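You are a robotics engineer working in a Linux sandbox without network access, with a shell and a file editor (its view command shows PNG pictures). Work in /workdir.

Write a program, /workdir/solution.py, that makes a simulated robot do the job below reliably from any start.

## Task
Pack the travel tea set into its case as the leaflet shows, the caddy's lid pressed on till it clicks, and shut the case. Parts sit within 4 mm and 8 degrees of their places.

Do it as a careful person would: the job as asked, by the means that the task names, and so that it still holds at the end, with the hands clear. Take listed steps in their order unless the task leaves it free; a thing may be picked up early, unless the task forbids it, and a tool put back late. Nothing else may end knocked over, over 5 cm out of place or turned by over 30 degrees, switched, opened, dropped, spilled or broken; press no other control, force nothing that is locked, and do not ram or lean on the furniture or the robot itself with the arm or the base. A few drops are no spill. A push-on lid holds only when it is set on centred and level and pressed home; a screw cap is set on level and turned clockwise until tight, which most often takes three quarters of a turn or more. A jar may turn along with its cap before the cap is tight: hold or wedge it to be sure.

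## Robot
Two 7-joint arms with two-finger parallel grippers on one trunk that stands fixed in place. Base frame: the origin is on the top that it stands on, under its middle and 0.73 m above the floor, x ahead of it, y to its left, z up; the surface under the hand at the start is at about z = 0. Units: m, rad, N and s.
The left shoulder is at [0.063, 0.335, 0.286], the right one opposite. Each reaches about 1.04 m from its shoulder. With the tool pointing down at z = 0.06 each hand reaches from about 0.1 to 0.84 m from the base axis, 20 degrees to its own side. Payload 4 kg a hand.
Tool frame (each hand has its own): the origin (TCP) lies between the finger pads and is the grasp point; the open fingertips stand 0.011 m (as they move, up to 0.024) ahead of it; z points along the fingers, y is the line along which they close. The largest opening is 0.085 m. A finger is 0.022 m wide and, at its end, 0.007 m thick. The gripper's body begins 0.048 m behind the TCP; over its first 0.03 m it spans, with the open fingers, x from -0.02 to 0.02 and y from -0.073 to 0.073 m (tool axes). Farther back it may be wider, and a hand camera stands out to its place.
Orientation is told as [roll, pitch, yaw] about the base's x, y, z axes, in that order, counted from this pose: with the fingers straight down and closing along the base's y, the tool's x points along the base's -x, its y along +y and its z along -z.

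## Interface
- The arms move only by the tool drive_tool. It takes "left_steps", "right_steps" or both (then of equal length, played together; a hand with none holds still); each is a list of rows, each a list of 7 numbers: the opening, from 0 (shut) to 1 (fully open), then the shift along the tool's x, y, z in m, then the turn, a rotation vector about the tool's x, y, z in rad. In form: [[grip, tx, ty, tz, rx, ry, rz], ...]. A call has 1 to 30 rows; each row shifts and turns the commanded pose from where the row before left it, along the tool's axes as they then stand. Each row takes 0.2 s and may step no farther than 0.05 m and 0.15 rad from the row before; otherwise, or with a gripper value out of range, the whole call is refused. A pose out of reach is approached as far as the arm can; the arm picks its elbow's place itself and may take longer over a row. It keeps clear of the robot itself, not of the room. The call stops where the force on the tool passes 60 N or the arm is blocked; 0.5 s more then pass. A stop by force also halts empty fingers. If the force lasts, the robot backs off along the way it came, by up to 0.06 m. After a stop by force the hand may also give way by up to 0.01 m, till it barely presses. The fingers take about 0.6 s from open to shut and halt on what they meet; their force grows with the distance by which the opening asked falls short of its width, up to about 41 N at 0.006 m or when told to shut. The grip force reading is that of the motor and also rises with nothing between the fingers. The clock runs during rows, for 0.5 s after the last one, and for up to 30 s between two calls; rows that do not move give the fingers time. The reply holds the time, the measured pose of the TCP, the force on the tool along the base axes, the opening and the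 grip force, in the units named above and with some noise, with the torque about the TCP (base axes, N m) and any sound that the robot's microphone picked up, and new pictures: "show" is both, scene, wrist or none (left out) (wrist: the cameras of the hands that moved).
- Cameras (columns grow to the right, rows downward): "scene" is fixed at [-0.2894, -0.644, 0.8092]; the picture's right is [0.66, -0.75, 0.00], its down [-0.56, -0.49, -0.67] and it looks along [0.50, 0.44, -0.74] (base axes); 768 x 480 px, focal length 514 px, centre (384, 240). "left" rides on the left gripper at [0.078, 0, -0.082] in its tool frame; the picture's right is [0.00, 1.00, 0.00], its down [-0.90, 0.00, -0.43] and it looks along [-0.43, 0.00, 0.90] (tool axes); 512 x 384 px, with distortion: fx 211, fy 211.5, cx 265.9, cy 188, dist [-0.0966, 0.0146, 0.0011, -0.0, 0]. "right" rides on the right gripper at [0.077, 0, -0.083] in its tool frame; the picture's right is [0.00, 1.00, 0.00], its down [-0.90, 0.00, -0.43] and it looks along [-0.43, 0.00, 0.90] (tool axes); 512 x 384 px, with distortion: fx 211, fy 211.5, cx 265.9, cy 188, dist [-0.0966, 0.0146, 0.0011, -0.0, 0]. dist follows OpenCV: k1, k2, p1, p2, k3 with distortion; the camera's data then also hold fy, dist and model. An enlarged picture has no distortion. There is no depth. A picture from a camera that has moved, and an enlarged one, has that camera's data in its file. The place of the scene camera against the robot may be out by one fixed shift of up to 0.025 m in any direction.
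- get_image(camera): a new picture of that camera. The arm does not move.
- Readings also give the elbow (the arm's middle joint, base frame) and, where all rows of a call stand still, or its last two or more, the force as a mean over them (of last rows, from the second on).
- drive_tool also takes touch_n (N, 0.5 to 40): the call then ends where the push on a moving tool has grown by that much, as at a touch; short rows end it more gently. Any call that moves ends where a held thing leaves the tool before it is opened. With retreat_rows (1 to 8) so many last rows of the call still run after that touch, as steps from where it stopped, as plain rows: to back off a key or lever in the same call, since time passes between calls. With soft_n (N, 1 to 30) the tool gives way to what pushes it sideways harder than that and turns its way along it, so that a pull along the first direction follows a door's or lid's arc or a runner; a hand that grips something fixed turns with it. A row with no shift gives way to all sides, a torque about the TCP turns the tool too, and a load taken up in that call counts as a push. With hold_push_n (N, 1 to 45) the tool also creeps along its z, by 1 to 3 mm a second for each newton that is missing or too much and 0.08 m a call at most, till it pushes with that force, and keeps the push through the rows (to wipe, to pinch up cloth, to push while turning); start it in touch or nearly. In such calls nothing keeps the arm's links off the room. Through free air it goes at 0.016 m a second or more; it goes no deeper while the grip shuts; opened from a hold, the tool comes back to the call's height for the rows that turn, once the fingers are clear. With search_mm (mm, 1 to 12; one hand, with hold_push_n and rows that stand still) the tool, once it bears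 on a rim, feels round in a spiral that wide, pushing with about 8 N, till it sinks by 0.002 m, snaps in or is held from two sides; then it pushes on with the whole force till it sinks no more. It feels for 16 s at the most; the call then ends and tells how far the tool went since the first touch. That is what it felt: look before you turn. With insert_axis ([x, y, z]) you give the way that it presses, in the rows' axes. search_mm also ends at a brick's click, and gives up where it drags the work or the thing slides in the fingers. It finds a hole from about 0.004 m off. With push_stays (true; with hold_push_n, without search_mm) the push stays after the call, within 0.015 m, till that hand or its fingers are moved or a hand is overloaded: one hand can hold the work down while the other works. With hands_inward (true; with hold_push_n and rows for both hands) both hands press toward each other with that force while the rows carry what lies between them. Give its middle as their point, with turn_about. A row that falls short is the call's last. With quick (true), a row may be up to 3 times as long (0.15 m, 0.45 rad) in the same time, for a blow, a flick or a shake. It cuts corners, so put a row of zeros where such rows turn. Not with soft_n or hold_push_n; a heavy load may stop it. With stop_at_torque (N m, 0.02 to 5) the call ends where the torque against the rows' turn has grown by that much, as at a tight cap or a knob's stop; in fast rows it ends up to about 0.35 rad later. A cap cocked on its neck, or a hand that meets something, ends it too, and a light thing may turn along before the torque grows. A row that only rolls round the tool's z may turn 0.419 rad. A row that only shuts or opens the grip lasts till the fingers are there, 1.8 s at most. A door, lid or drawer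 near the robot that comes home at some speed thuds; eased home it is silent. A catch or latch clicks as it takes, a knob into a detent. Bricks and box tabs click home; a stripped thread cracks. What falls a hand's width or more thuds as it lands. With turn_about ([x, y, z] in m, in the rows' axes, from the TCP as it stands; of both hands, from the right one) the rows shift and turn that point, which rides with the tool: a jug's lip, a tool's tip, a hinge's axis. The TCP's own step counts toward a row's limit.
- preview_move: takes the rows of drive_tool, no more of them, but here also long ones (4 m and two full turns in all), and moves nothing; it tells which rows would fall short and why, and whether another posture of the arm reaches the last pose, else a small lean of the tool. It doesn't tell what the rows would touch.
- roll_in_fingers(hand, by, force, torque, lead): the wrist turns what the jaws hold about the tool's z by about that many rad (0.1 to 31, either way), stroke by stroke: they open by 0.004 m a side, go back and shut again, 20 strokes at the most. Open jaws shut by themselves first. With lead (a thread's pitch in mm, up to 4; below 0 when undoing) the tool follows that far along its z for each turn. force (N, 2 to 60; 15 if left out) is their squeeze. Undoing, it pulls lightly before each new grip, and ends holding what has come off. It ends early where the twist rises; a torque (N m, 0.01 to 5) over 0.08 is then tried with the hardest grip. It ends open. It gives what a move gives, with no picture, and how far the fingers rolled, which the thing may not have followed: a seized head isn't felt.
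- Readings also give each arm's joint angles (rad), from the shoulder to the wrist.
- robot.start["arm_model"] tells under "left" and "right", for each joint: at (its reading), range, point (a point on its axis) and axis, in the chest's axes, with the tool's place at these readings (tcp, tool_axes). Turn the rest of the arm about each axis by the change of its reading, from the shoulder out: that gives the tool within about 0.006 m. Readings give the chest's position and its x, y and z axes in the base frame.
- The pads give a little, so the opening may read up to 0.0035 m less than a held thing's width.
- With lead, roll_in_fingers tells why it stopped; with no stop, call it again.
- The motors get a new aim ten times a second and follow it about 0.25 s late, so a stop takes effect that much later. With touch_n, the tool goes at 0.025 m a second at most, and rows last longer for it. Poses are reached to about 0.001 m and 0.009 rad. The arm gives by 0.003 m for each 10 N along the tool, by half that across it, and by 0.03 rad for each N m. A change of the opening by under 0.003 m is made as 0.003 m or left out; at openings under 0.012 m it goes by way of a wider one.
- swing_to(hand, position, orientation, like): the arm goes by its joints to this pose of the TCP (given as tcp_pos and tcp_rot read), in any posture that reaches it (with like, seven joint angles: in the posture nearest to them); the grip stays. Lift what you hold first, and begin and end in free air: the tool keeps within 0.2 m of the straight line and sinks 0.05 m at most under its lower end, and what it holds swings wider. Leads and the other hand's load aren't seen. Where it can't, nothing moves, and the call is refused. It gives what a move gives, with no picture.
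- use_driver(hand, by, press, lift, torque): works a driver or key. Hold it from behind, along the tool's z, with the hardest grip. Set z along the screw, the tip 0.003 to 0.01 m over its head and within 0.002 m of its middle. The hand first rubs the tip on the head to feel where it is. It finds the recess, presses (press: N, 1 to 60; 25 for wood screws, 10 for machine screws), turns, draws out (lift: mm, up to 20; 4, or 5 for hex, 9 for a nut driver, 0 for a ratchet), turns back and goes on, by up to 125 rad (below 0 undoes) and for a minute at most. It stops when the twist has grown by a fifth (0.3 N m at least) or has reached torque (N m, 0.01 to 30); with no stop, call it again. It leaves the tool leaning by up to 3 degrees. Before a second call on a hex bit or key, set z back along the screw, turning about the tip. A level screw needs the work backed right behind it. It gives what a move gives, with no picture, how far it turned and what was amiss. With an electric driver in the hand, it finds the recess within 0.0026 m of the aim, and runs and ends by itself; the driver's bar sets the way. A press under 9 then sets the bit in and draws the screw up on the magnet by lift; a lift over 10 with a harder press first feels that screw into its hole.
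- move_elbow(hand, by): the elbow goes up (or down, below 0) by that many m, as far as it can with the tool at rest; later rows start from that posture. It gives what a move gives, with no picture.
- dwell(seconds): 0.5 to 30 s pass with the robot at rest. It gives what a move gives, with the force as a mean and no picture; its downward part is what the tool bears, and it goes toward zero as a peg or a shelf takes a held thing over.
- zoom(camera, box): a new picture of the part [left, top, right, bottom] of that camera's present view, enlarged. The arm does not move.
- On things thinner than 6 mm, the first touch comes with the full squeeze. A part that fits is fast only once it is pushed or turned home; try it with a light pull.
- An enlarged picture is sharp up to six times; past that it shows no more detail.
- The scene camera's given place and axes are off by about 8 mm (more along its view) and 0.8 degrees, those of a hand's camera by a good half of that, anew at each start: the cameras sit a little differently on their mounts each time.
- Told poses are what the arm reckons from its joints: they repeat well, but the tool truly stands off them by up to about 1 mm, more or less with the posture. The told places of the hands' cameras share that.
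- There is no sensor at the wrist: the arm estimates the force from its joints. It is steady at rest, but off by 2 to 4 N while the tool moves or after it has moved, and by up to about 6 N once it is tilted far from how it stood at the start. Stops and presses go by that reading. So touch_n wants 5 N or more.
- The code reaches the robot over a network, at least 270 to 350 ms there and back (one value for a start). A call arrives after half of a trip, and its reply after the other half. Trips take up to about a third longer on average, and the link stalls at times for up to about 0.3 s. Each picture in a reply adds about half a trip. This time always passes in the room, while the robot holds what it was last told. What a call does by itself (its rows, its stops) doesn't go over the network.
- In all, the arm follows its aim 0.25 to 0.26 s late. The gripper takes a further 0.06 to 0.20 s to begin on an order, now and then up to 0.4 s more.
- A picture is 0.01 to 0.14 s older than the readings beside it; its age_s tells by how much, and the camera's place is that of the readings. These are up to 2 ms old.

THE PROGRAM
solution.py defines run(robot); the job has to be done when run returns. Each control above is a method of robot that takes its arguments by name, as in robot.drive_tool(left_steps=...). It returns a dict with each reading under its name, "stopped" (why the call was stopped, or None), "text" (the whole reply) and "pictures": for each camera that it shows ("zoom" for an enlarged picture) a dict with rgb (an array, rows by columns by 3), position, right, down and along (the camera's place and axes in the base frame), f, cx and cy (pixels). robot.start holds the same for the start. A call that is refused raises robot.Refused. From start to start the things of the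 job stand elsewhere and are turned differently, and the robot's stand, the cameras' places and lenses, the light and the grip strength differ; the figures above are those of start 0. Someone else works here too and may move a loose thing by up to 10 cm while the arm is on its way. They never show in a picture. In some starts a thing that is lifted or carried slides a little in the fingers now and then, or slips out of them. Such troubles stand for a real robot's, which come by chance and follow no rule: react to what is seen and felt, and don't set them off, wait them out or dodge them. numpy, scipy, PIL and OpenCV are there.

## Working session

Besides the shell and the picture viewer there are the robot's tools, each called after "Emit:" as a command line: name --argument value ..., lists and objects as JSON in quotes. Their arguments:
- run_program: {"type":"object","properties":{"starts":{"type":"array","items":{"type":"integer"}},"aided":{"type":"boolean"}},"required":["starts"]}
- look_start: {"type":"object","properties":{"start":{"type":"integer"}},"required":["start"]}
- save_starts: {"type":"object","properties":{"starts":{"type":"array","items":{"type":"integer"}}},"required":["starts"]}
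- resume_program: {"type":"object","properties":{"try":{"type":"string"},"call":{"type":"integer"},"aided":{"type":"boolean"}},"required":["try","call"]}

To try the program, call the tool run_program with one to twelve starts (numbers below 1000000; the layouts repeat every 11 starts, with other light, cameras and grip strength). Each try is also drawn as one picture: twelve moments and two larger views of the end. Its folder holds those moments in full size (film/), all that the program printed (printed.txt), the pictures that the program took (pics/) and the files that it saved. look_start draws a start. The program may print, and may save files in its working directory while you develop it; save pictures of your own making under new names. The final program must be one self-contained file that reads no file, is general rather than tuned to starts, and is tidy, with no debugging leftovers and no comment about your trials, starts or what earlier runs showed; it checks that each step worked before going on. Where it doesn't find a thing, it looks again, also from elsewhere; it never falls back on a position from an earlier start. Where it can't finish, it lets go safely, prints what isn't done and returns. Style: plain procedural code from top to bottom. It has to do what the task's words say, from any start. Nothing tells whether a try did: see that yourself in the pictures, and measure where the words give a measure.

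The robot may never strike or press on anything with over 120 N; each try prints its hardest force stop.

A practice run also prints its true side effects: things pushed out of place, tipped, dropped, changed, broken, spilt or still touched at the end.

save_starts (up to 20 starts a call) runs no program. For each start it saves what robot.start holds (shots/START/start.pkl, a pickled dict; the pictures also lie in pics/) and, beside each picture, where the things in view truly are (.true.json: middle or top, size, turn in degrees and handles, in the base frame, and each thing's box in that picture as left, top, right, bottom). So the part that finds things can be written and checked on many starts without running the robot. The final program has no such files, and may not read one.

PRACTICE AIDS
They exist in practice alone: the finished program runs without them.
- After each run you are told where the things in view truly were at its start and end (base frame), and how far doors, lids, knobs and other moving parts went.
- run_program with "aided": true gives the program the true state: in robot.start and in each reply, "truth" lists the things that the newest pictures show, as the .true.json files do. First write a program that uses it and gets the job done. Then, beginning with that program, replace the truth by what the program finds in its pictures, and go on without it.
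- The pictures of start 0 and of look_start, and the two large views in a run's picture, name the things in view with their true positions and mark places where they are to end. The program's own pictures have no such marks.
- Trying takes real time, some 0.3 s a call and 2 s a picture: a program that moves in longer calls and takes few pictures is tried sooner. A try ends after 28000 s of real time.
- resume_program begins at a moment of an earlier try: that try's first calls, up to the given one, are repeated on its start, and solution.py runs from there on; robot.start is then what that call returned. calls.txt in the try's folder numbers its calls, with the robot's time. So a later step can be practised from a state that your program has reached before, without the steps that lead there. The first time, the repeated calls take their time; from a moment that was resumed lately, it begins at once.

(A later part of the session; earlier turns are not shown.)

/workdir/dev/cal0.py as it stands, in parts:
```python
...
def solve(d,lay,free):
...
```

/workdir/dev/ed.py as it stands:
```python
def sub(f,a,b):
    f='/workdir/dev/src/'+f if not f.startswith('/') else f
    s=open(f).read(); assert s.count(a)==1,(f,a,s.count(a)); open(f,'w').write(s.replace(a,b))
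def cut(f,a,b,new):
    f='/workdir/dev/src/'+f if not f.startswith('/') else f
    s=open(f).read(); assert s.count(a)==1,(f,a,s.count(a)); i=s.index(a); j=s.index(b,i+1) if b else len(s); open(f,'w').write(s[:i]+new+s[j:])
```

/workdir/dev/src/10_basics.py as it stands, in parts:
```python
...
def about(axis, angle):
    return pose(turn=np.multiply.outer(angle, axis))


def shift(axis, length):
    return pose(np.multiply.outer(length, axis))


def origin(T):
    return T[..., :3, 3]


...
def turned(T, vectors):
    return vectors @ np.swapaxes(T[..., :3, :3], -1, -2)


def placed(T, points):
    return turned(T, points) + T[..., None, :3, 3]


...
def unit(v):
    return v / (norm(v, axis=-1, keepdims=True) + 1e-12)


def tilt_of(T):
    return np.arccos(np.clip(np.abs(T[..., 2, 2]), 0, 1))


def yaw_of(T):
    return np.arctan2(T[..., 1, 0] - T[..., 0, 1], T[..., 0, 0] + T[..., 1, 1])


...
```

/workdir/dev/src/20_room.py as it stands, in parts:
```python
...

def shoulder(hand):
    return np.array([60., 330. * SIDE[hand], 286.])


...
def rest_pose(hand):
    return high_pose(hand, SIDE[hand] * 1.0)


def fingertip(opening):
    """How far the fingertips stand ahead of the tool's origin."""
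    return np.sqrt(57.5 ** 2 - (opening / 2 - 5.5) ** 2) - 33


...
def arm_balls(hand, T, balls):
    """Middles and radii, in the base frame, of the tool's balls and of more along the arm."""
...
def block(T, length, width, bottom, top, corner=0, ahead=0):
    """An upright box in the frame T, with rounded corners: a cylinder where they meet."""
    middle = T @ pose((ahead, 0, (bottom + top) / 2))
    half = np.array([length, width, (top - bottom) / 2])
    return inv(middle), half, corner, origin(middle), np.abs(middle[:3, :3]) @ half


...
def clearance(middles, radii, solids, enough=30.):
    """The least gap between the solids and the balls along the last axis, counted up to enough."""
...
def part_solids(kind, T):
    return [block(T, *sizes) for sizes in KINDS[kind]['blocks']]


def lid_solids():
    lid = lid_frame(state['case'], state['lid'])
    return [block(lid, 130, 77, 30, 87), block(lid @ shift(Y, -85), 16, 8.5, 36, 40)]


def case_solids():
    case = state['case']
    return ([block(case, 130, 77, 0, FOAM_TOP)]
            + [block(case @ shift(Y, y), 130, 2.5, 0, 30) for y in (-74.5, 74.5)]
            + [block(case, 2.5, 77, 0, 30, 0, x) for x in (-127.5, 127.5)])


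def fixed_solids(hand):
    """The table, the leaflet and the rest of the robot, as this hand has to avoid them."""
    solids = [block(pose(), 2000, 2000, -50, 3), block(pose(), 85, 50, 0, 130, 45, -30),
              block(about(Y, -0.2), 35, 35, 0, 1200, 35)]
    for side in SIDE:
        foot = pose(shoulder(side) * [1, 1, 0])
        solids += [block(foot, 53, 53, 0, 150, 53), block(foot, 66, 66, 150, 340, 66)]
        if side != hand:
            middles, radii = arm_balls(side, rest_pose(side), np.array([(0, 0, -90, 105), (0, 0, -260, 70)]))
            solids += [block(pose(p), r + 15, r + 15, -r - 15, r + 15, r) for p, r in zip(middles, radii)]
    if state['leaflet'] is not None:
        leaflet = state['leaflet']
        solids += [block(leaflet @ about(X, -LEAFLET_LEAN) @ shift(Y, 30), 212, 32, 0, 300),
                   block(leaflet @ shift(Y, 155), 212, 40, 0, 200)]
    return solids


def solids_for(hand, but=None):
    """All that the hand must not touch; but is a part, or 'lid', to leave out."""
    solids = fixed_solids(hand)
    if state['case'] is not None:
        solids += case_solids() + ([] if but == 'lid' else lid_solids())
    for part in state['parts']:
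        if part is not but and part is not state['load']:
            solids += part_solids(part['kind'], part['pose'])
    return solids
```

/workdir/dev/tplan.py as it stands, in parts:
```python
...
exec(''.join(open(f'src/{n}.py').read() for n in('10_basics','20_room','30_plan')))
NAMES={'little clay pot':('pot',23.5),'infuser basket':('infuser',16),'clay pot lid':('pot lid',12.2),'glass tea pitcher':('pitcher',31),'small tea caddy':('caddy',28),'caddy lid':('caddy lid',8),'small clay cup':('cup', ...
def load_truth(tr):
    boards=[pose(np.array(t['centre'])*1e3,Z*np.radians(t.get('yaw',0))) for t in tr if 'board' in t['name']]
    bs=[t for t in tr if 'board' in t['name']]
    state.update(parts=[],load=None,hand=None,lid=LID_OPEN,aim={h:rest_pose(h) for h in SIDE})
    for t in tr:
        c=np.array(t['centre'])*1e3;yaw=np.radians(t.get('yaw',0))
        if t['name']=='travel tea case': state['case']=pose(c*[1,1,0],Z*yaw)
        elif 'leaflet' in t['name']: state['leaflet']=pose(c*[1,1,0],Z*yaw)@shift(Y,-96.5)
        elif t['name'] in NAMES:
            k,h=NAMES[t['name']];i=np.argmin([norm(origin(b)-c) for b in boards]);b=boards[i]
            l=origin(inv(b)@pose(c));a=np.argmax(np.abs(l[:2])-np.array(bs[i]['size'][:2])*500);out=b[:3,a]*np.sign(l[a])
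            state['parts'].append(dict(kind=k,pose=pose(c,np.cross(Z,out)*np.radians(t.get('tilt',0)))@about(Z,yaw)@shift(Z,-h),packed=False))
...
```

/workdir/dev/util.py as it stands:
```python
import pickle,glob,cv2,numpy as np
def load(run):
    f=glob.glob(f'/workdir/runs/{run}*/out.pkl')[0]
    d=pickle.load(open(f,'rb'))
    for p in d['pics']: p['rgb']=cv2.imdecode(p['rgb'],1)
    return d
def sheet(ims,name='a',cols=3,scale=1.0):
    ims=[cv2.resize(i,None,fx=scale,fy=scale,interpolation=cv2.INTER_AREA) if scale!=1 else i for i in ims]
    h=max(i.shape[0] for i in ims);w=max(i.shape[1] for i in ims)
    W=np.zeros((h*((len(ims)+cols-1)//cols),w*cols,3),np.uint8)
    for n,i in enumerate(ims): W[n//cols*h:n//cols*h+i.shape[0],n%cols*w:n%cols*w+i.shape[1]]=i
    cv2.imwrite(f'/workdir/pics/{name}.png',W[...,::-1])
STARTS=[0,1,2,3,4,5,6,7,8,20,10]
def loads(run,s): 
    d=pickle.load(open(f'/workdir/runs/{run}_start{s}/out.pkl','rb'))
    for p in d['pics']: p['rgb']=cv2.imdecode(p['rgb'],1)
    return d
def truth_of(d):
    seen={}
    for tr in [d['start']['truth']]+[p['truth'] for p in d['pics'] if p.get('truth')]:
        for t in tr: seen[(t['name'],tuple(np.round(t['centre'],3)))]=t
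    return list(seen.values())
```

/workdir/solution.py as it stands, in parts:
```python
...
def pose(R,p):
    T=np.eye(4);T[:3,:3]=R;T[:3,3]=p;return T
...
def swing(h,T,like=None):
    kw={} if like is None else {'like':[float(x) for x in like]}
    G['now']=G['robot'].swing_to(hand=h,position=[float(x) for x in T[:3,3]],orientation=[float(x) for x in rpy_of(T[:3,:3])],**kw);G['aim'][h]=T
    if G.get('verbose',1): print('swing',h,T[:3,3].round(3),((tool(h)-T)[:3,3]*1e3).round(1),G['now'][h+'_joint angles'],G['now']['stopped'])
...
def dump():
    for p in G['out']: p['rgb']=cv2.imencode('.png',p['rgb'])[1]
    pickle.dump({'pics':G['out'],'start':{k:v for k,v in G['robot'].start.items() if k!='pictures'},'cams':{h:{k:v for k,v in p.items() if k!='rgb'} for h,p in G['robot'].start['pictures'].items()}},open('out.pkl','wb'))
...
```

View /workdir/pics/a.png

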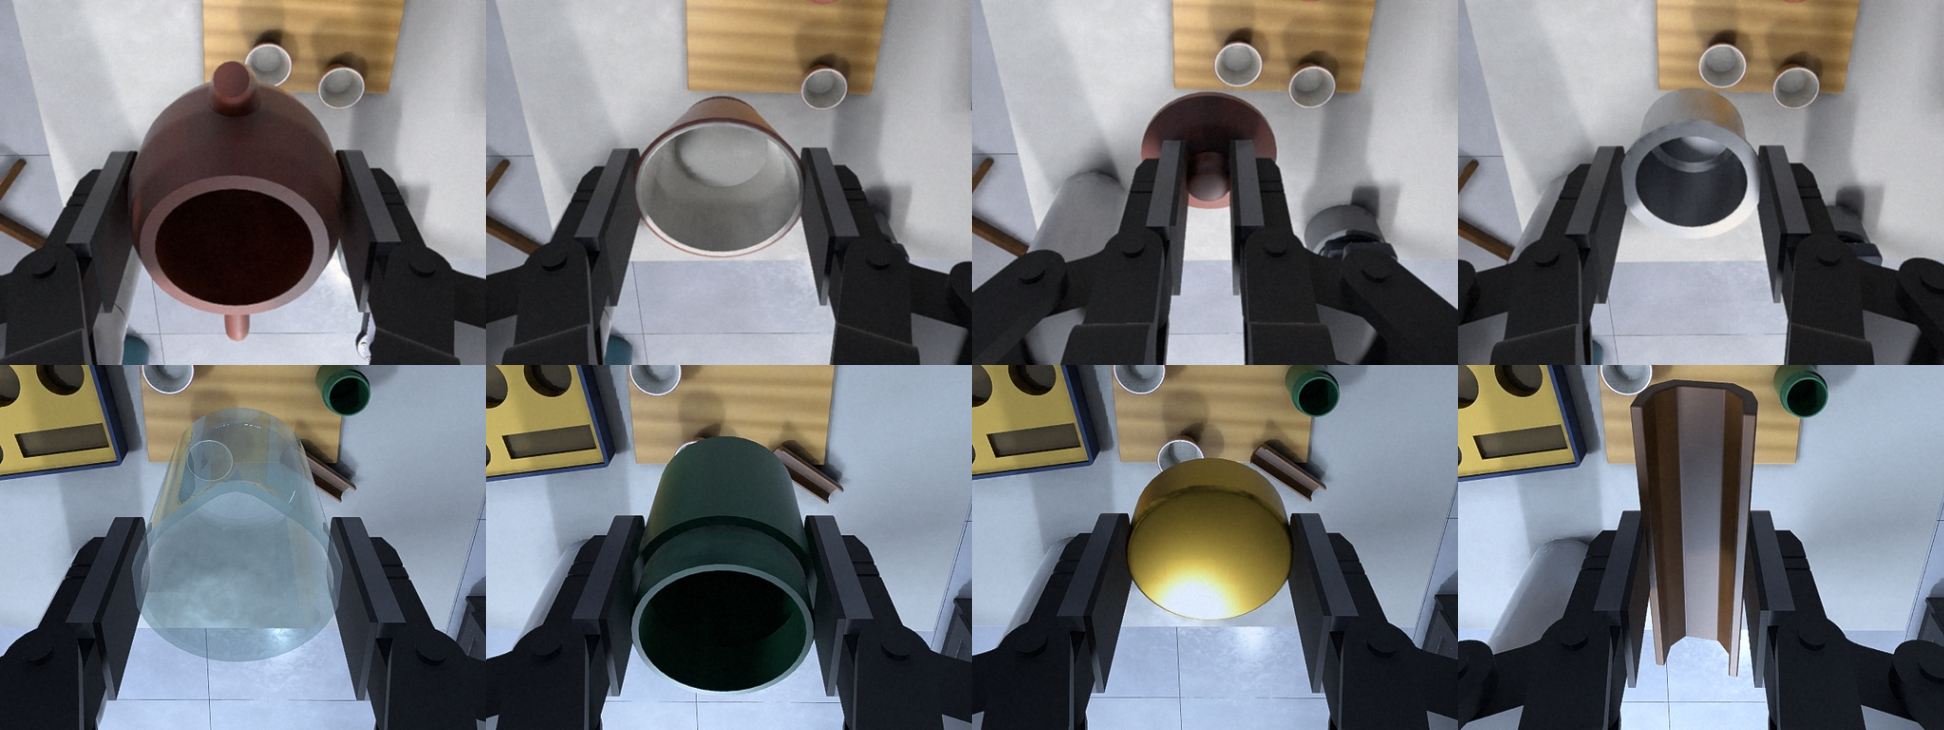

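```bash
cd /workdir/dev
cat > src/40_shapes.py <<'EOF'
# ---------------------------------------------------------------- how the things look

# A cue is the way in which the colour changes (red, green, blue) on going outward over an edge.
ANY, LIGHTER, DARKER = (0, 0, 0), (0.4, 0.4, 0.2), (-0.2, -0.4, -0.4)
LESS_RED, LESS_GREEN, LESS_YELLOW, LESS_BLUE = (-1, 1, 0), (1, -1, 0), (-0.3, -0.3, 0.6), (0.7, 0, -0.7)


def edge(points, along, outward, face, other_face, cue, facing):
    """Edge samples that show when just `facing` of their two faces are turned to the camera."""
    return np.stack(np.broadcast_arrays(points, along, outward, face, other_face, cue, [facing] * 3), 1).astype(float)


def moved(T, edges):
    edges = edges.copy()
    edges[:, :5] = turned(T, edges[:, :5])
    edges[:, 0] += origin(T)
    return edges


def circle(count=48, phase=0.):
    angles = 2 * np.pi * (np.arange(count) + phase) / count
    return np.c_[np.cos(angles), np.sin(angles), 0 * angles]


def ring(radius, height, cue, wall=Z, count=48):
    """A circular edge on a top face; with wall=X only its side toward the camera."""
    out = circle(count)
    return edge(radius * out + height * Z, np.cross(Z, out), out, Z, wall[0] * out + wall[2] * Z, cue, 2)


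def outline(profile, cue, count=48):
    """The silhouette of a body of revolution, from its (radius, height) corners, foot first."""
    profile, out = np.array(profile, float), circle(count)
    slopes = unit(np.vstack([(1, 0), np.diff(profile, axis=0), (-1, 0)]))
    edges = []
    for k, (radius, height) in enumerate(profile):
        faces = [dz * out - dr * Z for dr, dz in slopes[k:k + 2]]
        edges.append(edge(radius * out + height * Z, np.cross(Z, out), out, *faces, cue, 1))
    for a, b, (dr, dz) in zip(profile, profile[1:], slopes[1:]):
        faces = [dz * circle(count, phase) - dr * Z for phase in (-0.5, 0.5)]
        pieces = int(norm(b - a) / 3 + 0.5)
        for radius, height in a + np.outer((np.arange(pieces) + 0.5) / max(pieces, 1), b - a):
            edges.append(edge(radius * out + height * Z, dr * out + dz * Z, out, *faces, cue, 1))
    return np.vstack(edges)


def tube(line, cue):
    """The silhouette of a bent tube through (x, z, radius) points."""
    edges = []
    for (x0, z0, r0), (x1, z1, r1) in zip(line, line[1:]):
        piece = outline([(r0, 0), (r1, np.hypot(x1 - x0, z1 - z0))], cue, 24)[48:]
        edges.append(moved(pose((x0, 0, z0), Y * np.arctan2(x1 - x0, z1 - z0)), piece))
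    return np.vstack(edges)


def line(a, b, outward, cue, faces=(Z, Z), facing=2, step=4.):
    a, b = np.array(a, float), np.array(b, float)
    count = int(norm(b - a) / step) + 1
    points = a + np.outer((np.arange(count) + 0.5) / count, b - a)
    return edge(points, unit(b - a), outward, *faces, cue, facing)


def polygon(corners, height, cue, step=4.):
    """The edges of a flat figure whose corners run counterclockwise."""
    corners = np.c_[corners, np.full(len(corners), height)]
    return np.vstack([line(a, b, unit(np.cross(b - a, Z)), cue, step=step)
                      for a, b in zip(corners, np.roll(corners, -1, 0))])


def rectangle(x, y, length, width):
    return [(x - length, y - width), (x + length, y - width), (x + length, y + width), (x - length, y + width)]


def prism(section, length, cue, step=4.):
    """The silhouette of a bar along x, from the counterclockwise (y, z) corners of its section."""
    corners = np.c_[np.zeros(len(section)), section]
    faces = unit(np.cross(np.roll(corners, -1, 0) - corners, X))
    edges = []
    for a, b, face, before in zip(corners, np.roll(corners, -1, 0), faces, np.roll(faces, 1, 0)):
        edges.append(line(a - length * X, a + length * X, face + before, cue, (face, before), 1, step))
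        edges += [line(a + length * end, b + length * end, face + end, cue, (face, end), 1, step) for end in (X, -X)]
    return np.vstack(edges)


def spouted_ring(radius, height, cue):
    """A ring of the pitcher's rim, drawn out to its spout."""
    edges, angles = ring(radius, height, cue, count=96), 2 * np.pi * np.arange(96) / 96
    edges[:, 0] += 4.7 * np.maximum(1 - np.abs(angles - np.pi) / 0.62, 0)[:, None] ** 1.7 * circle(96)
    edges[:, 1] = unit(np.roll(edges[:, 0], -1, 0) - np.roll(edges[:, 0], 1, 0))
    return edges[(np.arange(96) % 2 == 1) | (np.abs(angles - np.pi) < 0.5) & (np.arange(96) != 48)]


def spots(colour, radius, height, count=12):
    return [(colour, point) for point in radius * circle(count) + height * Z]


def case_edges():
    edges = [moved(pose((x, y, 0)), ring(radius, FOAM_TOP, LIGHTER)) for x, y, radius in POCKETS]
    edges = [edges[0][3:-2], *edges[1:], polygon(rectangle(*SLOT), FOAM_TOP, LIGHTER, 3)]
    for out, reach, span in ((X, 125, 62 * Y), (-X, 125, 62 * Y), (Y, 72, 115 * X), (-Y, 72, 115 * X)):
        for height, facing in ((FOAM_TOP, 2), (30, 1)):
            middle = reach * out + height * Z
            edges.append(line(middle - span, middle + span, out, LESS_YELLOW, (Z, -out), facing, 5))
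    return np.vstack(edges)


def leaflet_look():
    """The leaflet's lower edge and the two large pictures of the shut case above it."""
    face = about(X, np.pi / 2 - LEAFLET_LEAN)
    figures = [rectangle(121.5, 52.5, 50.5, 32.5), [(-89, 32), (1, 14), (14, 47), (14, 75), (-75, 92), (-89, 55)]]
    edges = [polygon(figure, 0, LIGHTER, 8) for figure in figures] + [line(-200 * X, 200 * X, -Y, DARKER, step=12)]
    marks = [('blue', (x, y, 0)) for x in (-65, -40, -15, 90, 120, 150) for y in (40, 65)]
    marks += [('grey', (x, y, 0)) for x in (-105, 30, 58, 190) for y in (25, 50, 75)]
    return moved(face, np.vstack(edges)), [(colour, face[:3, :3] @ point) for colour, point in marks]


@lru_cache
def look_of(kind):
    """A thing's edges, and points on it with their colours."""
    if kind == 'pot':
        body = [(20, 0), (23.8, 3.7), (26.5, 8), (28.2, 12.5), (29, 17.5), (29.2, 24), (28.8, 30), (27.7, 35.5),
                (26, 40), (24, 44), (21.8, 47)]
        edges = [outline(body, LESS_RED), ring(18.7, 47, LIGHTER), tube([(-30, 29, 5.6), (-42, 42, 4.3)], LESS_RED),
                 tube([(29, 39, 3.75), (36, 39, 3.75), (42, 33, 3.75), (43, 23, 3.75), (37, 14, 3.75)], LESS_RED)]
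        marks = spots('red', 23, 44)
    elif kind == 'infuser':
        edges = [ring(20.5, 32, ANY), ring(16.5, 32, LIGHTER), outline([(15, 0), (18, 3), (18, 24)], ANY)[:-48]]
        marks = spots('grey', 18.5, 32) + spots('grey', 8, 32, 4)
    elif kind == 'pot lid':
        edges = [outline([(21.5, 6.5), (21.5, 9)], LESS_RED),
                 outline([(4.5, 15), (6.5, 17), (7, 19.5), (6.3, 22), (4, 24)], ANY, 16)]
        marks = spots('red', 16, 11) + spots('red', 7, 14, 4)
    elif kind == 'pitcher':
        edges = [spouted_ring(24.8, 62, ANY), spouted_ring(22.5, 62, ANY),
                 outline([(22, 0), (24.8, 3), (24.8, 52)], ANY)]
        edges[2] = edges[2][edges[2][:, 0, 2] < 52]
        marks = spots('glass', 14, 45)
    elif kind == 'caddy':
        edges = [outline([(21, 0), (22, 1), (22, 44)], LESS_GREEN), ring(17.5, 56, LIGHTER), ring(19.3, 56, ANY)]
        marks = spots('green', 17, 50, 8) + spots('green', 17, 20, 8)
    elif kind == 'caddy lid':
        edges = [outline([(22.2, 0), (22.2, 15), (21.2, 16)], ANY)]
        marks = spots('gold', 17, 16) + spots('gold', 8, 16, 4)
    elif kind == 'cup':
        edges = [outline([(15, 0), (15, 4), (16.5, 4), (25, 32)], LESS_RED), ring(24, 32, DARKER, count=64)]
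        marks = spots('grey', 19, 32) + spots('grey', 8, 32, 4)
    elif kind == 'scoop':
        sides = [(-13, 15), (-13, 8), (-5.5, 0), (5.5, 0), (13, 8), (13, 15)]
        edges = [prism(sides + [(9.8, 15), (9.8, 9.3), (4.2, 3.2), (-4.2, 3.2), (-9.8, 9.3), (-9.8, 15)], 46, ANY, 3)]
        marks = [('brown', (x, y, 11)) for x in np.arange(-40, 41, 16) for y in (-8, 8)]
    elif kind == 'case':
        edges = [case_edges()]
        marks = [('yellow', (x, y, FOAM_TOP)) for x in np.arange(-115, 116, 46) for y in (-12, 65)]
    elif kind == 'lid':
        edges = [prism(rectangle(0, 58.5, 77, 28.5), 130, ANY, 8), prism(rectangle(-85, 38, 8.5, 2), 16, LESS_RED, 2)]
        marks = [('blue', (x, y, 87)) for x in (-100, 0, 100) for y in (-50, 50)]
    else:
        return leaflet_look()
    return np.vstack(edges), marks


EOF
cat > src/50_vision.py <<'EOF'
# ---------------------------------------------------------------- measuring in pictures

def camera(picture):
    """The camera's pose for this picture, with the measured error of its mount taken out."""
    return picture['eye'] @ state['lens'][picture['hand']]


def pixels(picture, points):
    """Where points, given in the camera's frame, lie in the picture."""
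    return points[..., :2] / np.maximum(points[..., 2:], 1) * picture['f'] + picture['centre']


def in_picture(picture, spots, margin=3):
    return ((spots > margin) & (spots < np.array(picture['rgb'].shape[1::-1]) - 1 - margin)).all(-1)


def finger_solids(T, opening):
    """The gripper as blocks that hide things from its own camera."""
    tip, half = fingertip(opening), opening / 2
    solids = [block(T, 21, 80, -110, tip - 40)]
    for side in (1, -1):
        solids += [block(T @ shift(Y, side * (half + 4)), 11.5, 3.8, tip - 40, tip + 0.5),
                   block(T @ shift(Y, side * (half + 11)), 8, 5, tip - 40, tip - 5),
                   block(T @ shift(Y, side * (half + 20)), 14, 12, tip - 45, tip - 30)]
    return solids


def screens(but=None):
    """All that can hide the part, 'case', 'lid' or 'leaflet' named by but."""
    solids = [] if but == 'leaflet' else fixed_solids(state['hand'])[1:]
    if state['case'] is not None:
        solids += ([] if but == 'case' else case_solids()) + ([] if but == 'lid' else lid_solids())
    return solids + [solid for part in state['parts'] if part is not but
                     for solid in part_solids(part['kind'], part['pose'])]


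def in_sight(eye, points, solids):
    """Whether the straight ways from the points to the eye are free."""
    ways = eye - points
    steps = np.r_[2, np.arange(4, 60, 3), np.arange(60, norm(ways, axis=-1).max(initial=0) - 30, 7)]
    return clearance(points[:, None] + unit(ways)[:, None] * steps[:, None], 0., solids, 1.) > 0.2


def facing(edges, T):
    """Which edge samples show from a camera in whose frame their thing stands at T."""
    sight = origin(inv(T)) - edges[:, 0]
    return (dot(edges[:, 3], sight) > 0) * 1 + (dot(edges[:, 4], sight) > 0) == edges[:, 6, 0]


def edge_peaks(picture, edges, width):
    """The best places for each edge (camera frame) within width of it: offsets in mm, and strengths."""
    points = edges[:, 0]
    across = unit(np.cross(edges[:, 1], points))
    across *= np.where(dot(across, edges[:, 2]) < 0, -1, 1)[:, None]
    scale = picture['f'] / points[:, 2] / norm(across[:, :2], axis=1)
    half = int(np.clip(2 * width * np.median(scale), 5, 70)) + 5
    steps = np.arange(-half, half + 1) * 0.5
    spots = pixels(picture, points)[:, None] + unit(across[:, :2])[:, None] * steps[:, None]
    aside = unit(across[:, 1::-1] * [1, -1])[:, None] * np.clip(0.6 * np.median(scale), 0.6, 2)
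    colours = sum(cv2.remap(picture['rgb'], (spots + k * aside).astype(np.float32), None, cv2.INTER_LINEAR,
                            borderMode=cv2.BORDER_REPLICATE) for k in (-1, 0, 1)) / 3
    level = gaussian_filter1d(colours, 8, axis=1) + 12
    change = 5 * gaussian_filter1d(colours, 1.6, axis=1, order=1) / level
    cues = edges[:, 5, None]
    rise = np.where(cues.any(-1), dot(change, cues), norm(change, axis=-1) * 0.58)
    before, here, after = rise[:, 3:-5], rise[:, 4:-4], rise[:, 5:-3]
    height = np.where((here > before) & (here >= after), here, 0).clip(0)
    fine = 0.25 * (before - after) / np.minimum(before - 2 * here + after, -1e-9)
    best = np.argsort(-height, axis=1)[:, :4]
    height, offset = (np.take_along_axis(a, best, 1) for a in (height, steps[4:-4] + fine.clip(-0.5, 0.5)))
    return across, offset / scale[:, None], height ** 2 / (height ** 2 + 0.05 ** 2), 1 / scale


def agreement(offsets, strengths, tolerance):
    """For each edge sample, how well its best peak agrees, and that peak's offset."""
    weights = strengths * np.exp(-0.5 * (offsets / tolerance[:, None]) ** 2)
    best = weights.argmax(-1)[..., None]
    return np.take_along_axis(weights, best, -1)[..., 0], np.take_along_axis(offsets, best, -1)[..., 0]


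def shown_edges(kind, picture, T, solids):
    """The edges, in their own frame, that this picture shows of a thing at T in the camera's frame."""
    edges = look_of(kind)[0]
    edges = edges[facing(edges, T)]
    total = len(edges)
    edges = edges[in_picture(picture, pixels(picture, placed(T, edges[:, 0])))]
    points = placed(camera(picture) @ T, edges[:, 0])
    edges = edges[in_sight(origin(camera(picture)), points, solids + picture['fingers'])]
    return edges, len(edges) / max(total, 1)


def adjust(kind, pictures, place, spreads, solids, widths):
    """Finds the numbers, expected to be 0 give or take their spreads, at which place(numbers, picture)
    puts a thing's edges on those in the pictures. Also returns the share of its edges that agree and
    the share that is in view, both in the last picture."""
    spreads, guess, dice = np.array(spreads, float), np.zeros(len(spreads)), np.random.default_rng(0)
    for width in widths:
        rows = []
        for picture in pictures:
            T = place(guess * spreads, picture)
            edges, shown = shown_edges(kind, picture, T, solids)
            if len(edges) >= 8:
                across, offsets, strengths, pixel = edge_peaks(picture, moved(T, edges), width)
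                nudged = np.array([place((guess + 0.01 * e) * spreads, picture) for e in np.eye(len(guess))])
                slopes = 100 * dot(placed(nudged - T, edges[:, 0]), across).T
                rows.append((slopes, offsets, strengths, 0.2 + 0.4 * pixel))
        if len(edges) < 8:
            return guess * spreads, 0., shown
        slopes, offsets, strengths, tolerance = (np.concatenate(column) for column in zip(*rows))
        tries = 48 if width > 1.5 else 1
        chosen = (strengths * dice.random((tries, *strengths.shape))).argmax(-1)
        weights = np.take_along_axis(strengths, chosen.T, 1).T * (dice.random(chosen.shape) < 12 / len(slopes))
        weights[0], misses = 0, np.take_along_axis(offsets, chosen.T, 1).T
        steps, blur = np.zeros((tries, len(guess))), 0
        for blur in (width / 3, width / 5, width / 8, width / 12, 0, 0):
            weighted = slopes.T * (weights / tolerance ** 2 / 2)[:, None]
            pull = dot(weighted, misses[:, None]) - (guess + steps) * (weights.any(1)[:, None])
            steps = steps + np.linalg.solve(weighted @ slopes + np.eye(len(guess)), pull[..., None])[..., 0]
            weights, misses = agreement(offsets - (steps @ slopes.T)[..., None], strengths, tolerance + blur)
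        best = np.argmax(weights.mean(1) - 0.003 * dot(guess + steps, guess + steps))
        guess = guess + steps[best]
    return guess * spreads, weights[best, -len(edges):].mean(), shown


def fit(kind, pictures, T, spreads, solids, widths=(7, 3, 1), pivot=None):
    """Refines a thing's pose; the spreads are for shifts and turns in the pivot's frame."""
    pivot = T if pivot is None else pivot
    rest = inv(pivot) @ T
    numbers, score, shown = adjust(kind, pictures, lambda n, p: inv(camera(p)) @ pivot @ pose(n[:3], n[3:]) @ rest,
                                   spreads, solids, widths)
    return pivot @ pose(numbers[:3], numbers[3:]) @ rest, score, shown


EOF
cat > lib.py <<'EOF'
import glob,json,time,sys,pickle
exec(compile(''.join(open(f).read() for f in sorted(glob.glob('/workdir/dev/src/*.py'))),'/tmp/all.py','exec'))
open('/tmp/all.py','w').write(''.join(open(f).read() for f in sorted(glob.glob('/workdir/dev/src/*.py'))))
from util import load,loads,sheet,truth_of,STARTS
np.set_printoptions(precision=2,suppress=True,linewidth=200)
NAMES={'little clay pot':('pot',23.5),'infuser basket':('infuser',16),'clay pot lid':('pot lid',12.2),'glass tea pitcher':('pitcher',31),'small tea caddy':('caddy',28),'caddy lid':('caddy lid',8),'small clay cup':('cup',16),'bamboo tea scoop':('scoop',7.5)}
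MID={k:h for k,h in NAMES.values()}
def conv(p):
    eye=np.eye(4);eye[:3,:3]=np.c_[p['right'],p['down'],p['along']];eye[:3,3]=np.array(p['position'])*1e3
    u,_,v=np.linalg.svd(eye[:3,:3]);eye[:3,:3]=u@v
    T=p['tool'].copy();T[:3,3]*=1e3
    return dict(eye=eye,hand=p['hand'],f=p['f'],centre=np.array([p['cx'],p['cy']]),rgb=p['rgb'].astype(np.float32),fingers=finger_solids(T,p['opening']*1e3),tag=p['tag'],tool=T,truth=p.get('truth'))
def load_truth(tr):
    bs=[t for t in tr if 'board' in t['name']]
    boards=[pose(np.array(t['centre'])*1e3,Z*np.radians(t.get('yaw',0))) for t in bs]
    state.update(parts=[],load=None,hand='left',lid=LID_OPEN,aim={h:rest_pose(h) for h in SIDE},leaflet=None)
    for t in tr:
        c=np.array(t['centre'])*1e3;yaw=np.radians(t.get('yaw',0))
        if t['name']=='travel tea case': state['case']=pose(c*[1,1,0],Z*yaw)
        elif 'leaflet' in t['name']: state['leaflet']=pose(c*[1,1,0],Z*yaw)@shift(Y,-96.5)
        elif t['name'] in NAMES:
            k,h=NAMES[t['name']];i=np.argmin([norm(origin(b)-c) for b in boards]);b=boards[i]
            l=origin(inv(b)@pose(c));a=np.argmax(np.abs(l[:2])-np.array(bs[i]['size'][:2])*500);out=b[:3,a]*np.sign(l[a])
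            state['parts'].append(dict(kind=k,pose=pose(c,np.cross(Z,out)*np.radians(t.get('tilt',0)))@about(Z,yaw)@shift(Z,-h),packed=False,truth=t))
def draw(kind,p,T,solids=[],s=1,im=None,crop=False):
    if im is None: im=cv2.resize((255*(p['rgb']/255)**0.7).astype(np.uint8),None,fx=s,fy=s,interpolation=cv2.INTER_CUBIC)
    C=inv(camera(p))@T;e,_=shown_edges(kind,p,C,solids)
    if len(e)<3: return im
    a,o,st,px=edge_peaks(p,moved(C,e),1);w,_=agreement(o,st,0.2+0.4*px)
    U=(pixels(p,placed(C,e[:,0]))+0.5)*s-0.5
    for u,ww in zip(U,w): cv2.circle(im,tuple((u*16).astype(int)),14,(0,255,0) if ww>0.5 else (255,0,0),-1,cv2.LINE_AA,4)
    if crop:
        c=(U.min(0)+U.max(0))/2;r=(U.max(0)-U.min(0)).max()*0.58
        im=cv2.warpAffine(im,np.array([[crop/2/r,0,crop/2-c[0]*crop/2/r],[0,crop/2/r,crop/2-c[1]*crop/2/r]]),(crop,crop),flags=cv2.INTER_CUBIC)
    return im
EOF
cat > tcal.py <<'EOF'
from lib import *
out={}
for s in STARTS:
    d=loads('008',s);load_truth(truth_of(d));state['lens']={h:np.eye(4) for h in SIDE};case0=state['case'];res={}
    for h in SIDE:
        state['hand']=h;t0=time.time()
        ps=[conv(p) for p in d['pics'] if p['hand']==h and p['tag'] in('cal','survey')]
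        ps=[p for p in ps if len(shown_edges('case',p,inv(camera(p))@case0,screens('case'))[0])>100]
        if not ps: continue
        n,sc,sh=adjust('case',ps,lambda n,p:inv(p['eye']@pose(n[3:6],n[6:]))@case0@pose((n[0],n[1],0),Z*n[2]),[10,10,.05,3,3,3,.006,.006,.006],screens('case'),(14,7,3,1,1))
        state['lens'][h]=pose(n[3:6],n[6:]);res[h]=case0@pose((n[0],n[1],0),Z*n[2])
        print(s,h,len(ps),n*[1,1,1e3,1,1,1,1e3,1e3,1e3],round(sc,2),round(sh,2),'%.1fs'%(time.time()-t0))
    out[s]=(state['lens'],res)
pickle.dump(out,open('lens.pkl','wb'))
EOF
python tcal.py
```

```text
0 left 4 [ 0.1  -0.09 -7.72 -2.86  7.29  4.28  0.29  2.34 -5.37] 0.81 0.92 0.8s
0 right 7 [-0.19  0.37 -6.16 -0.66  0.13  0.94 -1.34  2.03 -3.47] 0.44 0.23 2.0s
1 left 8 [ 1.07 -0.04 11.68  5.81 -2.7  -1.53 -1.39 -3.77 -3.84] 0.8 0.98 1.0s
1 right 7 [ 1.55  0.25 10.66  0.5   0.92  7.32  1.53 -1.85  9.5 ] 0.76 0.99 1.0s
2 left 7 [-0.37 -0.23 -3.93  4.55 -2.26  3.1  -1.24 -1.63  5.46] 0.79 0.99 0.9s
2 right 7 [-0.75  0.11 -2.41  0.8  -4.95  4.48 -2.84 -3.85  4.68] 0.69 0.98 1.0s
3 left 4 [ 0.5  -0.29 -6.81 -3.05  4.94 -6.55  5.52 -0.51  1.9 ] 0.83 1.0 0.4s
3 right 8 [ 0.94  0.8  -6.17  0.75 -0.46  1.33 -2.57 -5.66 -0.13] 0.73 0.99 1.0s
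4 left 4 [ 0.03 -0.93 -1.64 -0.05 -0.8  -7.76  3.93  0.37  2.3 ] 0.83 1.0 0.3s
4 right 8 [ 0.78  0.26  0.54  0.97  3.28 -3.45 -0.05  0.62  3.2 ] 0.74 1.0 0.7s
5 left 7 [ 1.12 -0.42  3.96  0.12  2.04  1.41 -1.9  -2.77 -1.88] 0.78 0.99 1.1s
5 right 7 [ 0.62  0.26  6.39 -1.19  2.76 -8.52  5.15  3.19  0.41] 0.68 0.99 0.9s
6 left 6 [ 0.22  0.24  0.36 -1.67 -0.73 11.34  7.73  7.02  2.43] 0.8 0.98 0.6s
6 right 7 [-0.36  0.11  5.27  0.42  0.75  6.68 -0.27  4.64 -1.5 ] 0.82 0.99 1.0s
7 left 7 [-0.67 -0.28 -2.52  3.77  5.04  4.96 -7.18  4.67  0.53] 0.75 0.99 0.7s
7 right 7 [-1.74  0.58  2.    4.65 -3.55 -6.9   2.58  4.08 -1.91] 0.79 0.98 0.8s
8 left 1 [-1.11 -9.23  5.96  0.19  0.39  1.49 -2.17 -3.4   0.29] 0.84 0.38 0.1s
8 right 8 [-1.28  0.07  0.27  2.71 -4.52  1.25 -4.1   2.88  4.3 ] 0.76 0.98 0.8s
20 left 6 [ -0.66   0.11 -11.03   0.67   1.34   2.07  11.77   8.14  -0.68] 0.79 0.98 0.6s
20 right 6 [ -0.17  -0.76 -10.69  -1.68  -6.53   0.57 -10.83  -1.46  -7.35] 0.74 0.98 0.9s
10 left 4 [ 0.2   0.2  -9.48  2.71 -0.23 -2.33  4.4  -2.8   7.78] 0.77 1.0 0.4s
10 right 8 [  0.71   0.92 -13.48   3.92  -4.48   9.61  -8.7   -6.6    5.04] 0.22 0.98 0.7s
```

```bash
cd /workdir/dev; cat >> lib.py <<'EOF'
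def setup(s,run='008'):
    d=loads(run,s);load_truth(truth_of(d));lens,res=pickle.load(open('/workdir/dev/lens.pkl','rb'))[s]
    state['lens']=lens;state['case']=res['right'];return d
def part_pics(d,part):
    t=part['truth'];o=[]
    for p in d['pics']:
        if p['tag'].startswith('part '+t['name']):
            c=conv(p);u=pixels(c,placed(inv(camera(c)),np.array([t['centre']])*1e3))[0]
            if norm(u-[256,192])<70: o.append(c)
    return o
EOF
cat > tfit.py <<'EOF'
from lib import *
kind=sys.argv[1];ims=[];rec=[]
for s in STARTS:
    d=setup(s)
    for part in [p for p in state['parts'] if p['kind']==kind]:
        ps=part_pics(d,part)
        if not ps: continue
        sol=screens(part);t0=time.time()
        T,sc,sh=fit(kind,ps,part['pose'],[4,4,3,.15,.15,.1],sol,pivot=part['pose']@shift(Z,MID[kind]))
        T,sc,sh=fit(kind,ps,T,[4,4,3,.15,.15,.1],sol,(3,1,1),pivot=T@shift(Z,MID[kind]))
        e=origin(T@shift(Z,MID[kind]))-np.array(part['truth']['centre'])*1e3
        if len(sys.argv)>2: print(s,len(ps),e,'tilt %.1f/%d'%(np.degrees(tilt_of(T)),part['truth']['tilt']),'yaw %.1f'%np.degrees(yaw_of(inv(part['pose'])@T)),'%.2f %.2f %.2fs'%(sc,sh,time.time()-t0))
        rec.append([*e,np.degrees(tilt_of(T))-part['truth']['tilt'],sc])
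        if len(ims)<12: ims+=[draw(kind,p,T,sol,s=2,crop=460) for p in ps[-1:]]
rec=np.array(rec);print(kind,'median',np.median(rec,0),'mad',1.48*np.median(np.abs(rec-np.median(rec,0)),0),'max',np.abs(rec).max(0),'min score',rec[:,4].min().round(2))
sheet(ims[:8],name=kind.replace(' ',''),cols=4)
EOF
for k in pot pitcher; do python tfit.py "$k" v; done;  for k in infuser "pot lid" caddy "caddy lid" cup scoop; do python tfit.py "$k"; done; python -c "
import cv2,numpy as np
cv2.imwrite('/workdir/pics/a.png',np.vstack([cv2.imread('/workdir/pics/%s.png'%k) for k in ('pot','pitcher')]))"
```

```text
0 2 [-0.45  1.74  0.19] tilt 8.1/9 yaw -0.5 0.42 1.00 0.10s
1 2 [-2.99  0.09  0.42] tilt 0.8/0 yaw 0.2 0.47 1.00 0.08s
2 2 [-1.66  0.18 -0.93] tilt 1.2/0 yaw -0.2 0.43 1.00 0.08s
3 2 [ 1.71 -0.91 -0.78] tilt 1.2/0 yaw -1.3 0.50 1.00 0.09s
4 2 [-1.61  0.05 -0.58] tilt 2.2/0 yaw 0.1 0.47 1.00 0.09s
5 2 [-0.22  0.44 -0.1 ] tilt 1.9/0 yaw -1.4 0.52 1.00 0.09s
6 2 [ 0.05 -1.78 -0.72] tilt 1.2/0 yaw 0.1 0.50 1.00 0.13s
7 2 [ 1.27 -2.61 -6.77] tilt 1.0/0 yaw -0.7 0.19 1.00 0.09s
8 2 [ 1.81  2.24 -4.85] tilt 0.2/0 yaw -2.4 0.56 1.00 0.08s
20 2 [ 1.22 -1.35 -4.09] tilt 0.8/0 yaw 0.1 0.23 1.00 0.08s
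10 2 [ 0.44 -2.05 -5.8 ] tilt 0.3/0 yaw 0.6 0.19 1.00 0.08s
pot median [ 0.05  0.05 -0.78  1.01  0.47] mad [1.8  2.07 1.44 0.34 0.07] max [2.99 2.61 6.77 2.22 0.56] min score 0.19
0 2 [ 0. -0.  0.] tilt 0.0/0 yaw 0.0 0.00 0.00 0.03s
1 1 [-2.24 -0.24  8.32] tilt 0.3/0 yaw -1.9 0.89 0.47 0.04s
2 2 [0. 0. 0.] tilt 0.0/0 yaw 0.0 0.00 0.00 0.02s
3 2 [0. 0. 0.] tilt 0.0/0 yaw 0.0 0.00 0.00 0.03s
4 2 [-0.  0.  0.] tilt 0.0/0 yaw 0.0 0.00 0.00 0.02s
5 2 [0. 0. 0.] tilt 0.0/0 yaw 0.0 0.00 0.00 0.02s
6 2 [0. 0. 0.] tilt 0.0/0 yaw 0.0 0.00 0.00 0.02s
7 2 [ 0. -0.  0.] tilt 0.0/0 yaw -0.0 0.00 0.00 0.02s
8 2 [0. 0. 0.] tilt 0.0/0 yaw 0.0 0.00 0.00 0.02s
20 2 [ 0. -0.  0.] tilt 0.0/0 yaw -0.0 0.00 0.00 0.02s
10 2 [0. 0. 0.] tilt 0.0/0 yaw 0.0 0.00 0.00 0.02s
pitcher median [0. 0. 0. 0. 0.] mad [0. 0. 0. 0. 0.] max [2.24 0.24 8.32 0.3  0.89] min score 0.0
infuser median [-0.03 -0.45  0.78  2.22  0.49] mad [0.67 0.47 1.36 1.   0.02] max [6.64 2.58 5.37 4.44 0.6 ] min score 0.43
pot lid median [-0.2  -0.07  0.64  1.96  0.7 ] mad [0.83 0.71 0.42 1.06 0.09] max [6.44 1.84 2.06 5.74 0.83] min score 0.4
caddy median [0. 0. 0. 0. 0.] mad [0. 0. 0. 0. 0.] max [0. 0. 0. 0. 0.] min score 0.0
caddy lid median [0. 0. 0. 0. 0.] mad [0. 0. 0. 0. 0.] max [0. 0. 0. 0. 0.] min score 0.0
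cup median [ 0.   -0.    0.    0.75  0.31] mad [0.19 0.13 0.41 1.11 0.46] max [7.98 1.59 2.42 6.07 0.78] min score 0.0
scoop median [0. 0. 0. 0. 0.] mad [0. 0. 0. 0. 0.] max [0. 0. 0. 0. 0.] min score 0.0Traceback (most recent call last):
  File "<string>", line 3, in <module>
    cv2.imwrite('/workdir/pics/a.png',np.vstack([cv2.imread('/workdir/pics/%s.png'%k) for k in ('pot','pitcher')]))
                                      ~~~~~~~~~^^^^^^^^^^^^^^^^^^^^^^^^^^^^^^^^^^^^^^^^^^^^^^^^^^^^^^^^^^^^^^^^^^^
    return _nx.concatenate(arrs, 0, dtype=dtype, casting=casting)
           ~~~~~~~~~~~~~~~^^^^^^^^^^^^^^^^^^^^^^^^^^^^^^^^^^^^^^^
ValueError: all the input array dimensions except for the concatenation axis must match exactly, but along dimension 1, the array at index 0 has size 1840 and the array at index 1 has size 4096
```

View /workdir/pics/a.png

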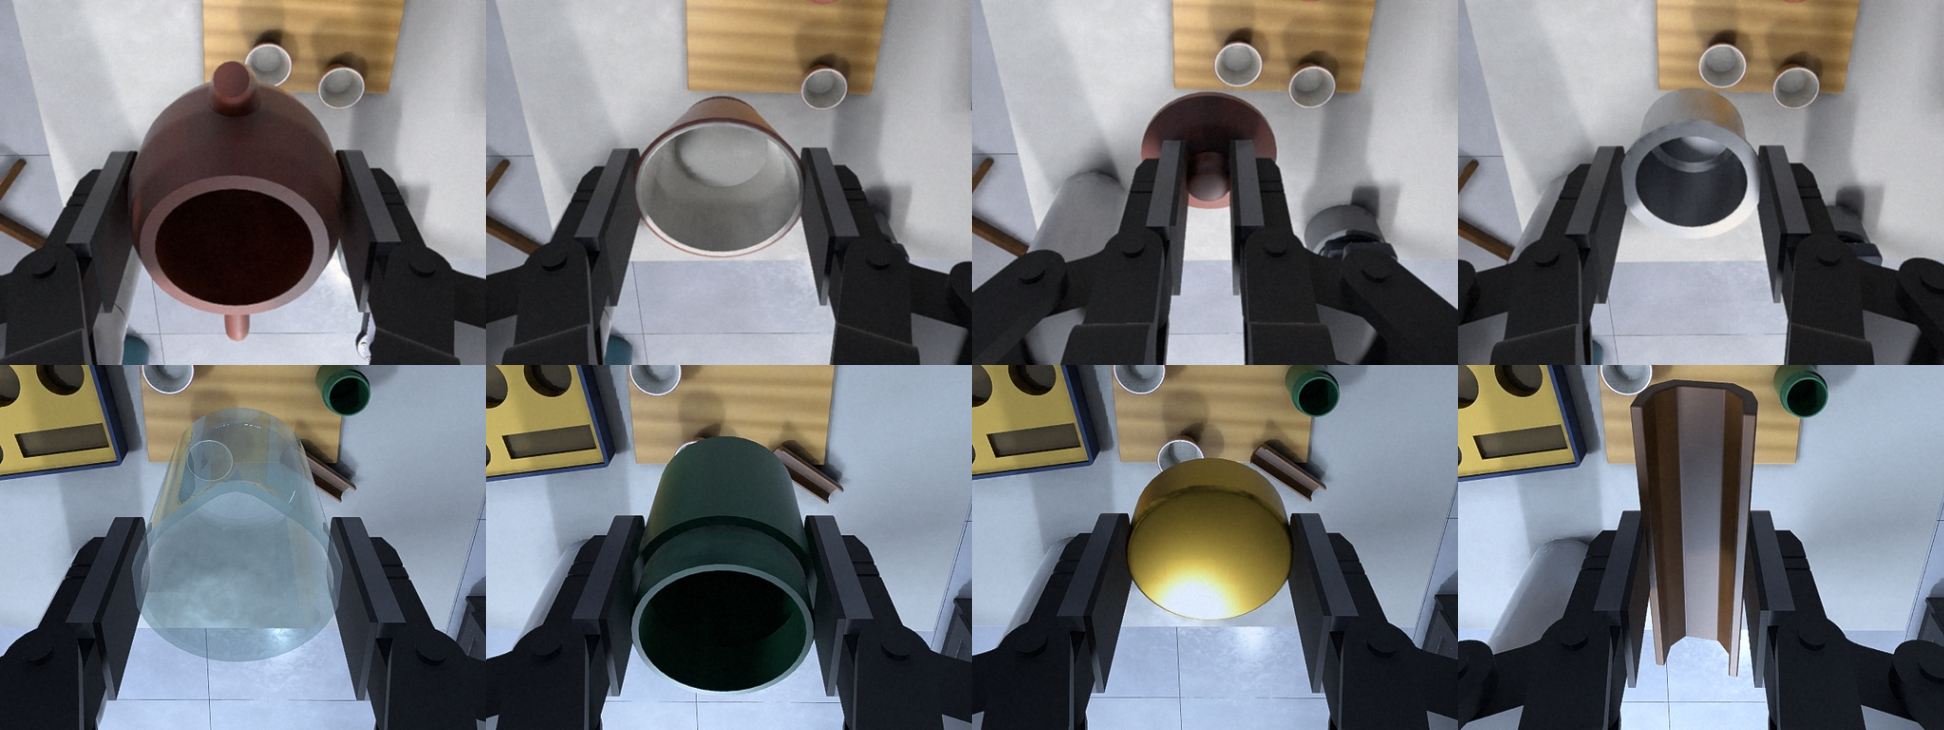

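```bash
cd /workdir/dev; python - <<'EOF'
from ed import *
cut('20_room.py','def fixed_solids(hand)','def solids_for','''def stand_solids():
    """The camera pole with its foot, and the columns of both arms."""
    solids = [block(pose(), 85, 50, 0, 130, 45, -30), block(about(Y, -0.2), 35, 35, 0, 1200, 35)]
    for hand in SIDE:
        foot = pose(shoulder(hand) * [1, 1, 0])
        solids += [block(foot, 53, 53, 0, 150, 53), block(foot, 66, 66, 150, 340, 66)]
    return solids


def scenery(but=None):
    """All that stands on the table; but is a part, 'case', 'lid' or 'leaflet' to leave out."""
    solids = stand_solids()
    if state['leaflet'] is not None and but != 'leaflet':
        solids += [block(state['leaflet'] @ about(X, -LEAFLET_LEAN) @ shift(Y, 30), 212, 32, 0, 300),
                   block(state['leaflet'] @ shift(Y, 155), 212, 40, 0, 200)]
    if state['case'] is not None:
        solids += ([] if but == 'case' else case_solids()) + ([] if but == 'lid' else lid_solids())
    return solids + [solid for part in state['parts'] if part is not but
                     for solid in part_solids(part['kind'], part['pose'])]


''')
cut('20_room.py','def solids_for',None,'''def solids_for(hand, but=None):
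    """All that the hand must not touch: the scenery, the table and the other arm at rest."""
    other = other_hand(hand)
    middles, radii = arm_balls(other, rest_pose(other), np.array([(0, 0, -90, 105), (0, 0, -260, 70)]))
    arm = [block(pose(middle), r + 15, r + 15, -r - 15, r + 15, r) for middle, r in zip(middles, radii)]
    return scenery(but) + arm + [block(pose(), 2000, 2000, -50, 3)]


''')
sub('20_room.py','def shoulder(','''def other_hand(hand):
    return 'left' if hand == 'right' else 'right'


def shoulder(''')
cut('50_vision.py','def screens','def in_sight','')
EOF
sed -i 's/screens(/scenery(/g' *.py
cat > stack.py <<'EOF'
import cv2,numpy as np,sys
I=[cv2.imread('/workdir/pics/%s.png'%k) for k in sys.argv[1:]];w=max(i.shape[1] for i in I)
cv2.imwrite('/workdir/pics/a.png',np.vstack([np.pad(i,((0,0),(0,w-i.shape[1]),(0,0))) for i in I]))
EOF
sed -i 's/ims\[:8\]/ims[:4]/' tfit.py
for k in pot pitcher infuser "pot lid" caddy "caddy lid" cup scoop; do python tfit.py "$k"; done; python stack.py pot pitcher infuser potlid
```

```text
pot median [ 0.05  0.05 -0.78  1.01  0.47] mad [1.8  2.07 1.44 0.34 0.07] max [2.99 2.61 6.77 2.22 0.56] min score 0.19
pitcher median [-0.38 -1.28  0.8   0.61  0.53] mad [0.87 1.55 1.83 0.31 0.09] max [2.24 2.39 8.32 4.38 0.89] min score 0.47
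infuser median [-0.03 -0.45  0.78  2.22  0.49] mad [0.67 0.47 1.36 1.   0.02] max [6.64 2.58 5.37 4.44 0.6 ] min score 0.43
pot lid median [-0.2  -0.07  0.64  1.96  0.7 ] mad [0.83 0.71 0.42 1.06 0.09] max [6.44 1.84 2.06 5.74 0.83] min score 0.4
caddy median [ 0.11 -0.75 -0.34  0.28  0.66] mad [1.3  0.7  1.84 0.28 0.13] max [1.84 1.97 4.12 1.01 0.88] min score 0.35
caddy lid median [-0.17 -0.46 -2.58  3.87  0.86] mad [1.11 0.89 3.51 4.35 0.11] max [ 2.74  1.61  6.94 10.45  0.94] min score 0.48
cup median [ 0.14 -0.35 -0.12  1.17  0.56] mad [0.8  0.7  0.86 0.46 0.12] max [7.98 1.59 2.42 6.07 0.78] min score 0.2
scoop median [-0.85 -0.57 -1.44  4.32  0.75] mad [1.5  0.89 1.59 3.5  0.1 ] max [ 2.59  3.33  4.64 44.98  0.92] min score 0.55
```

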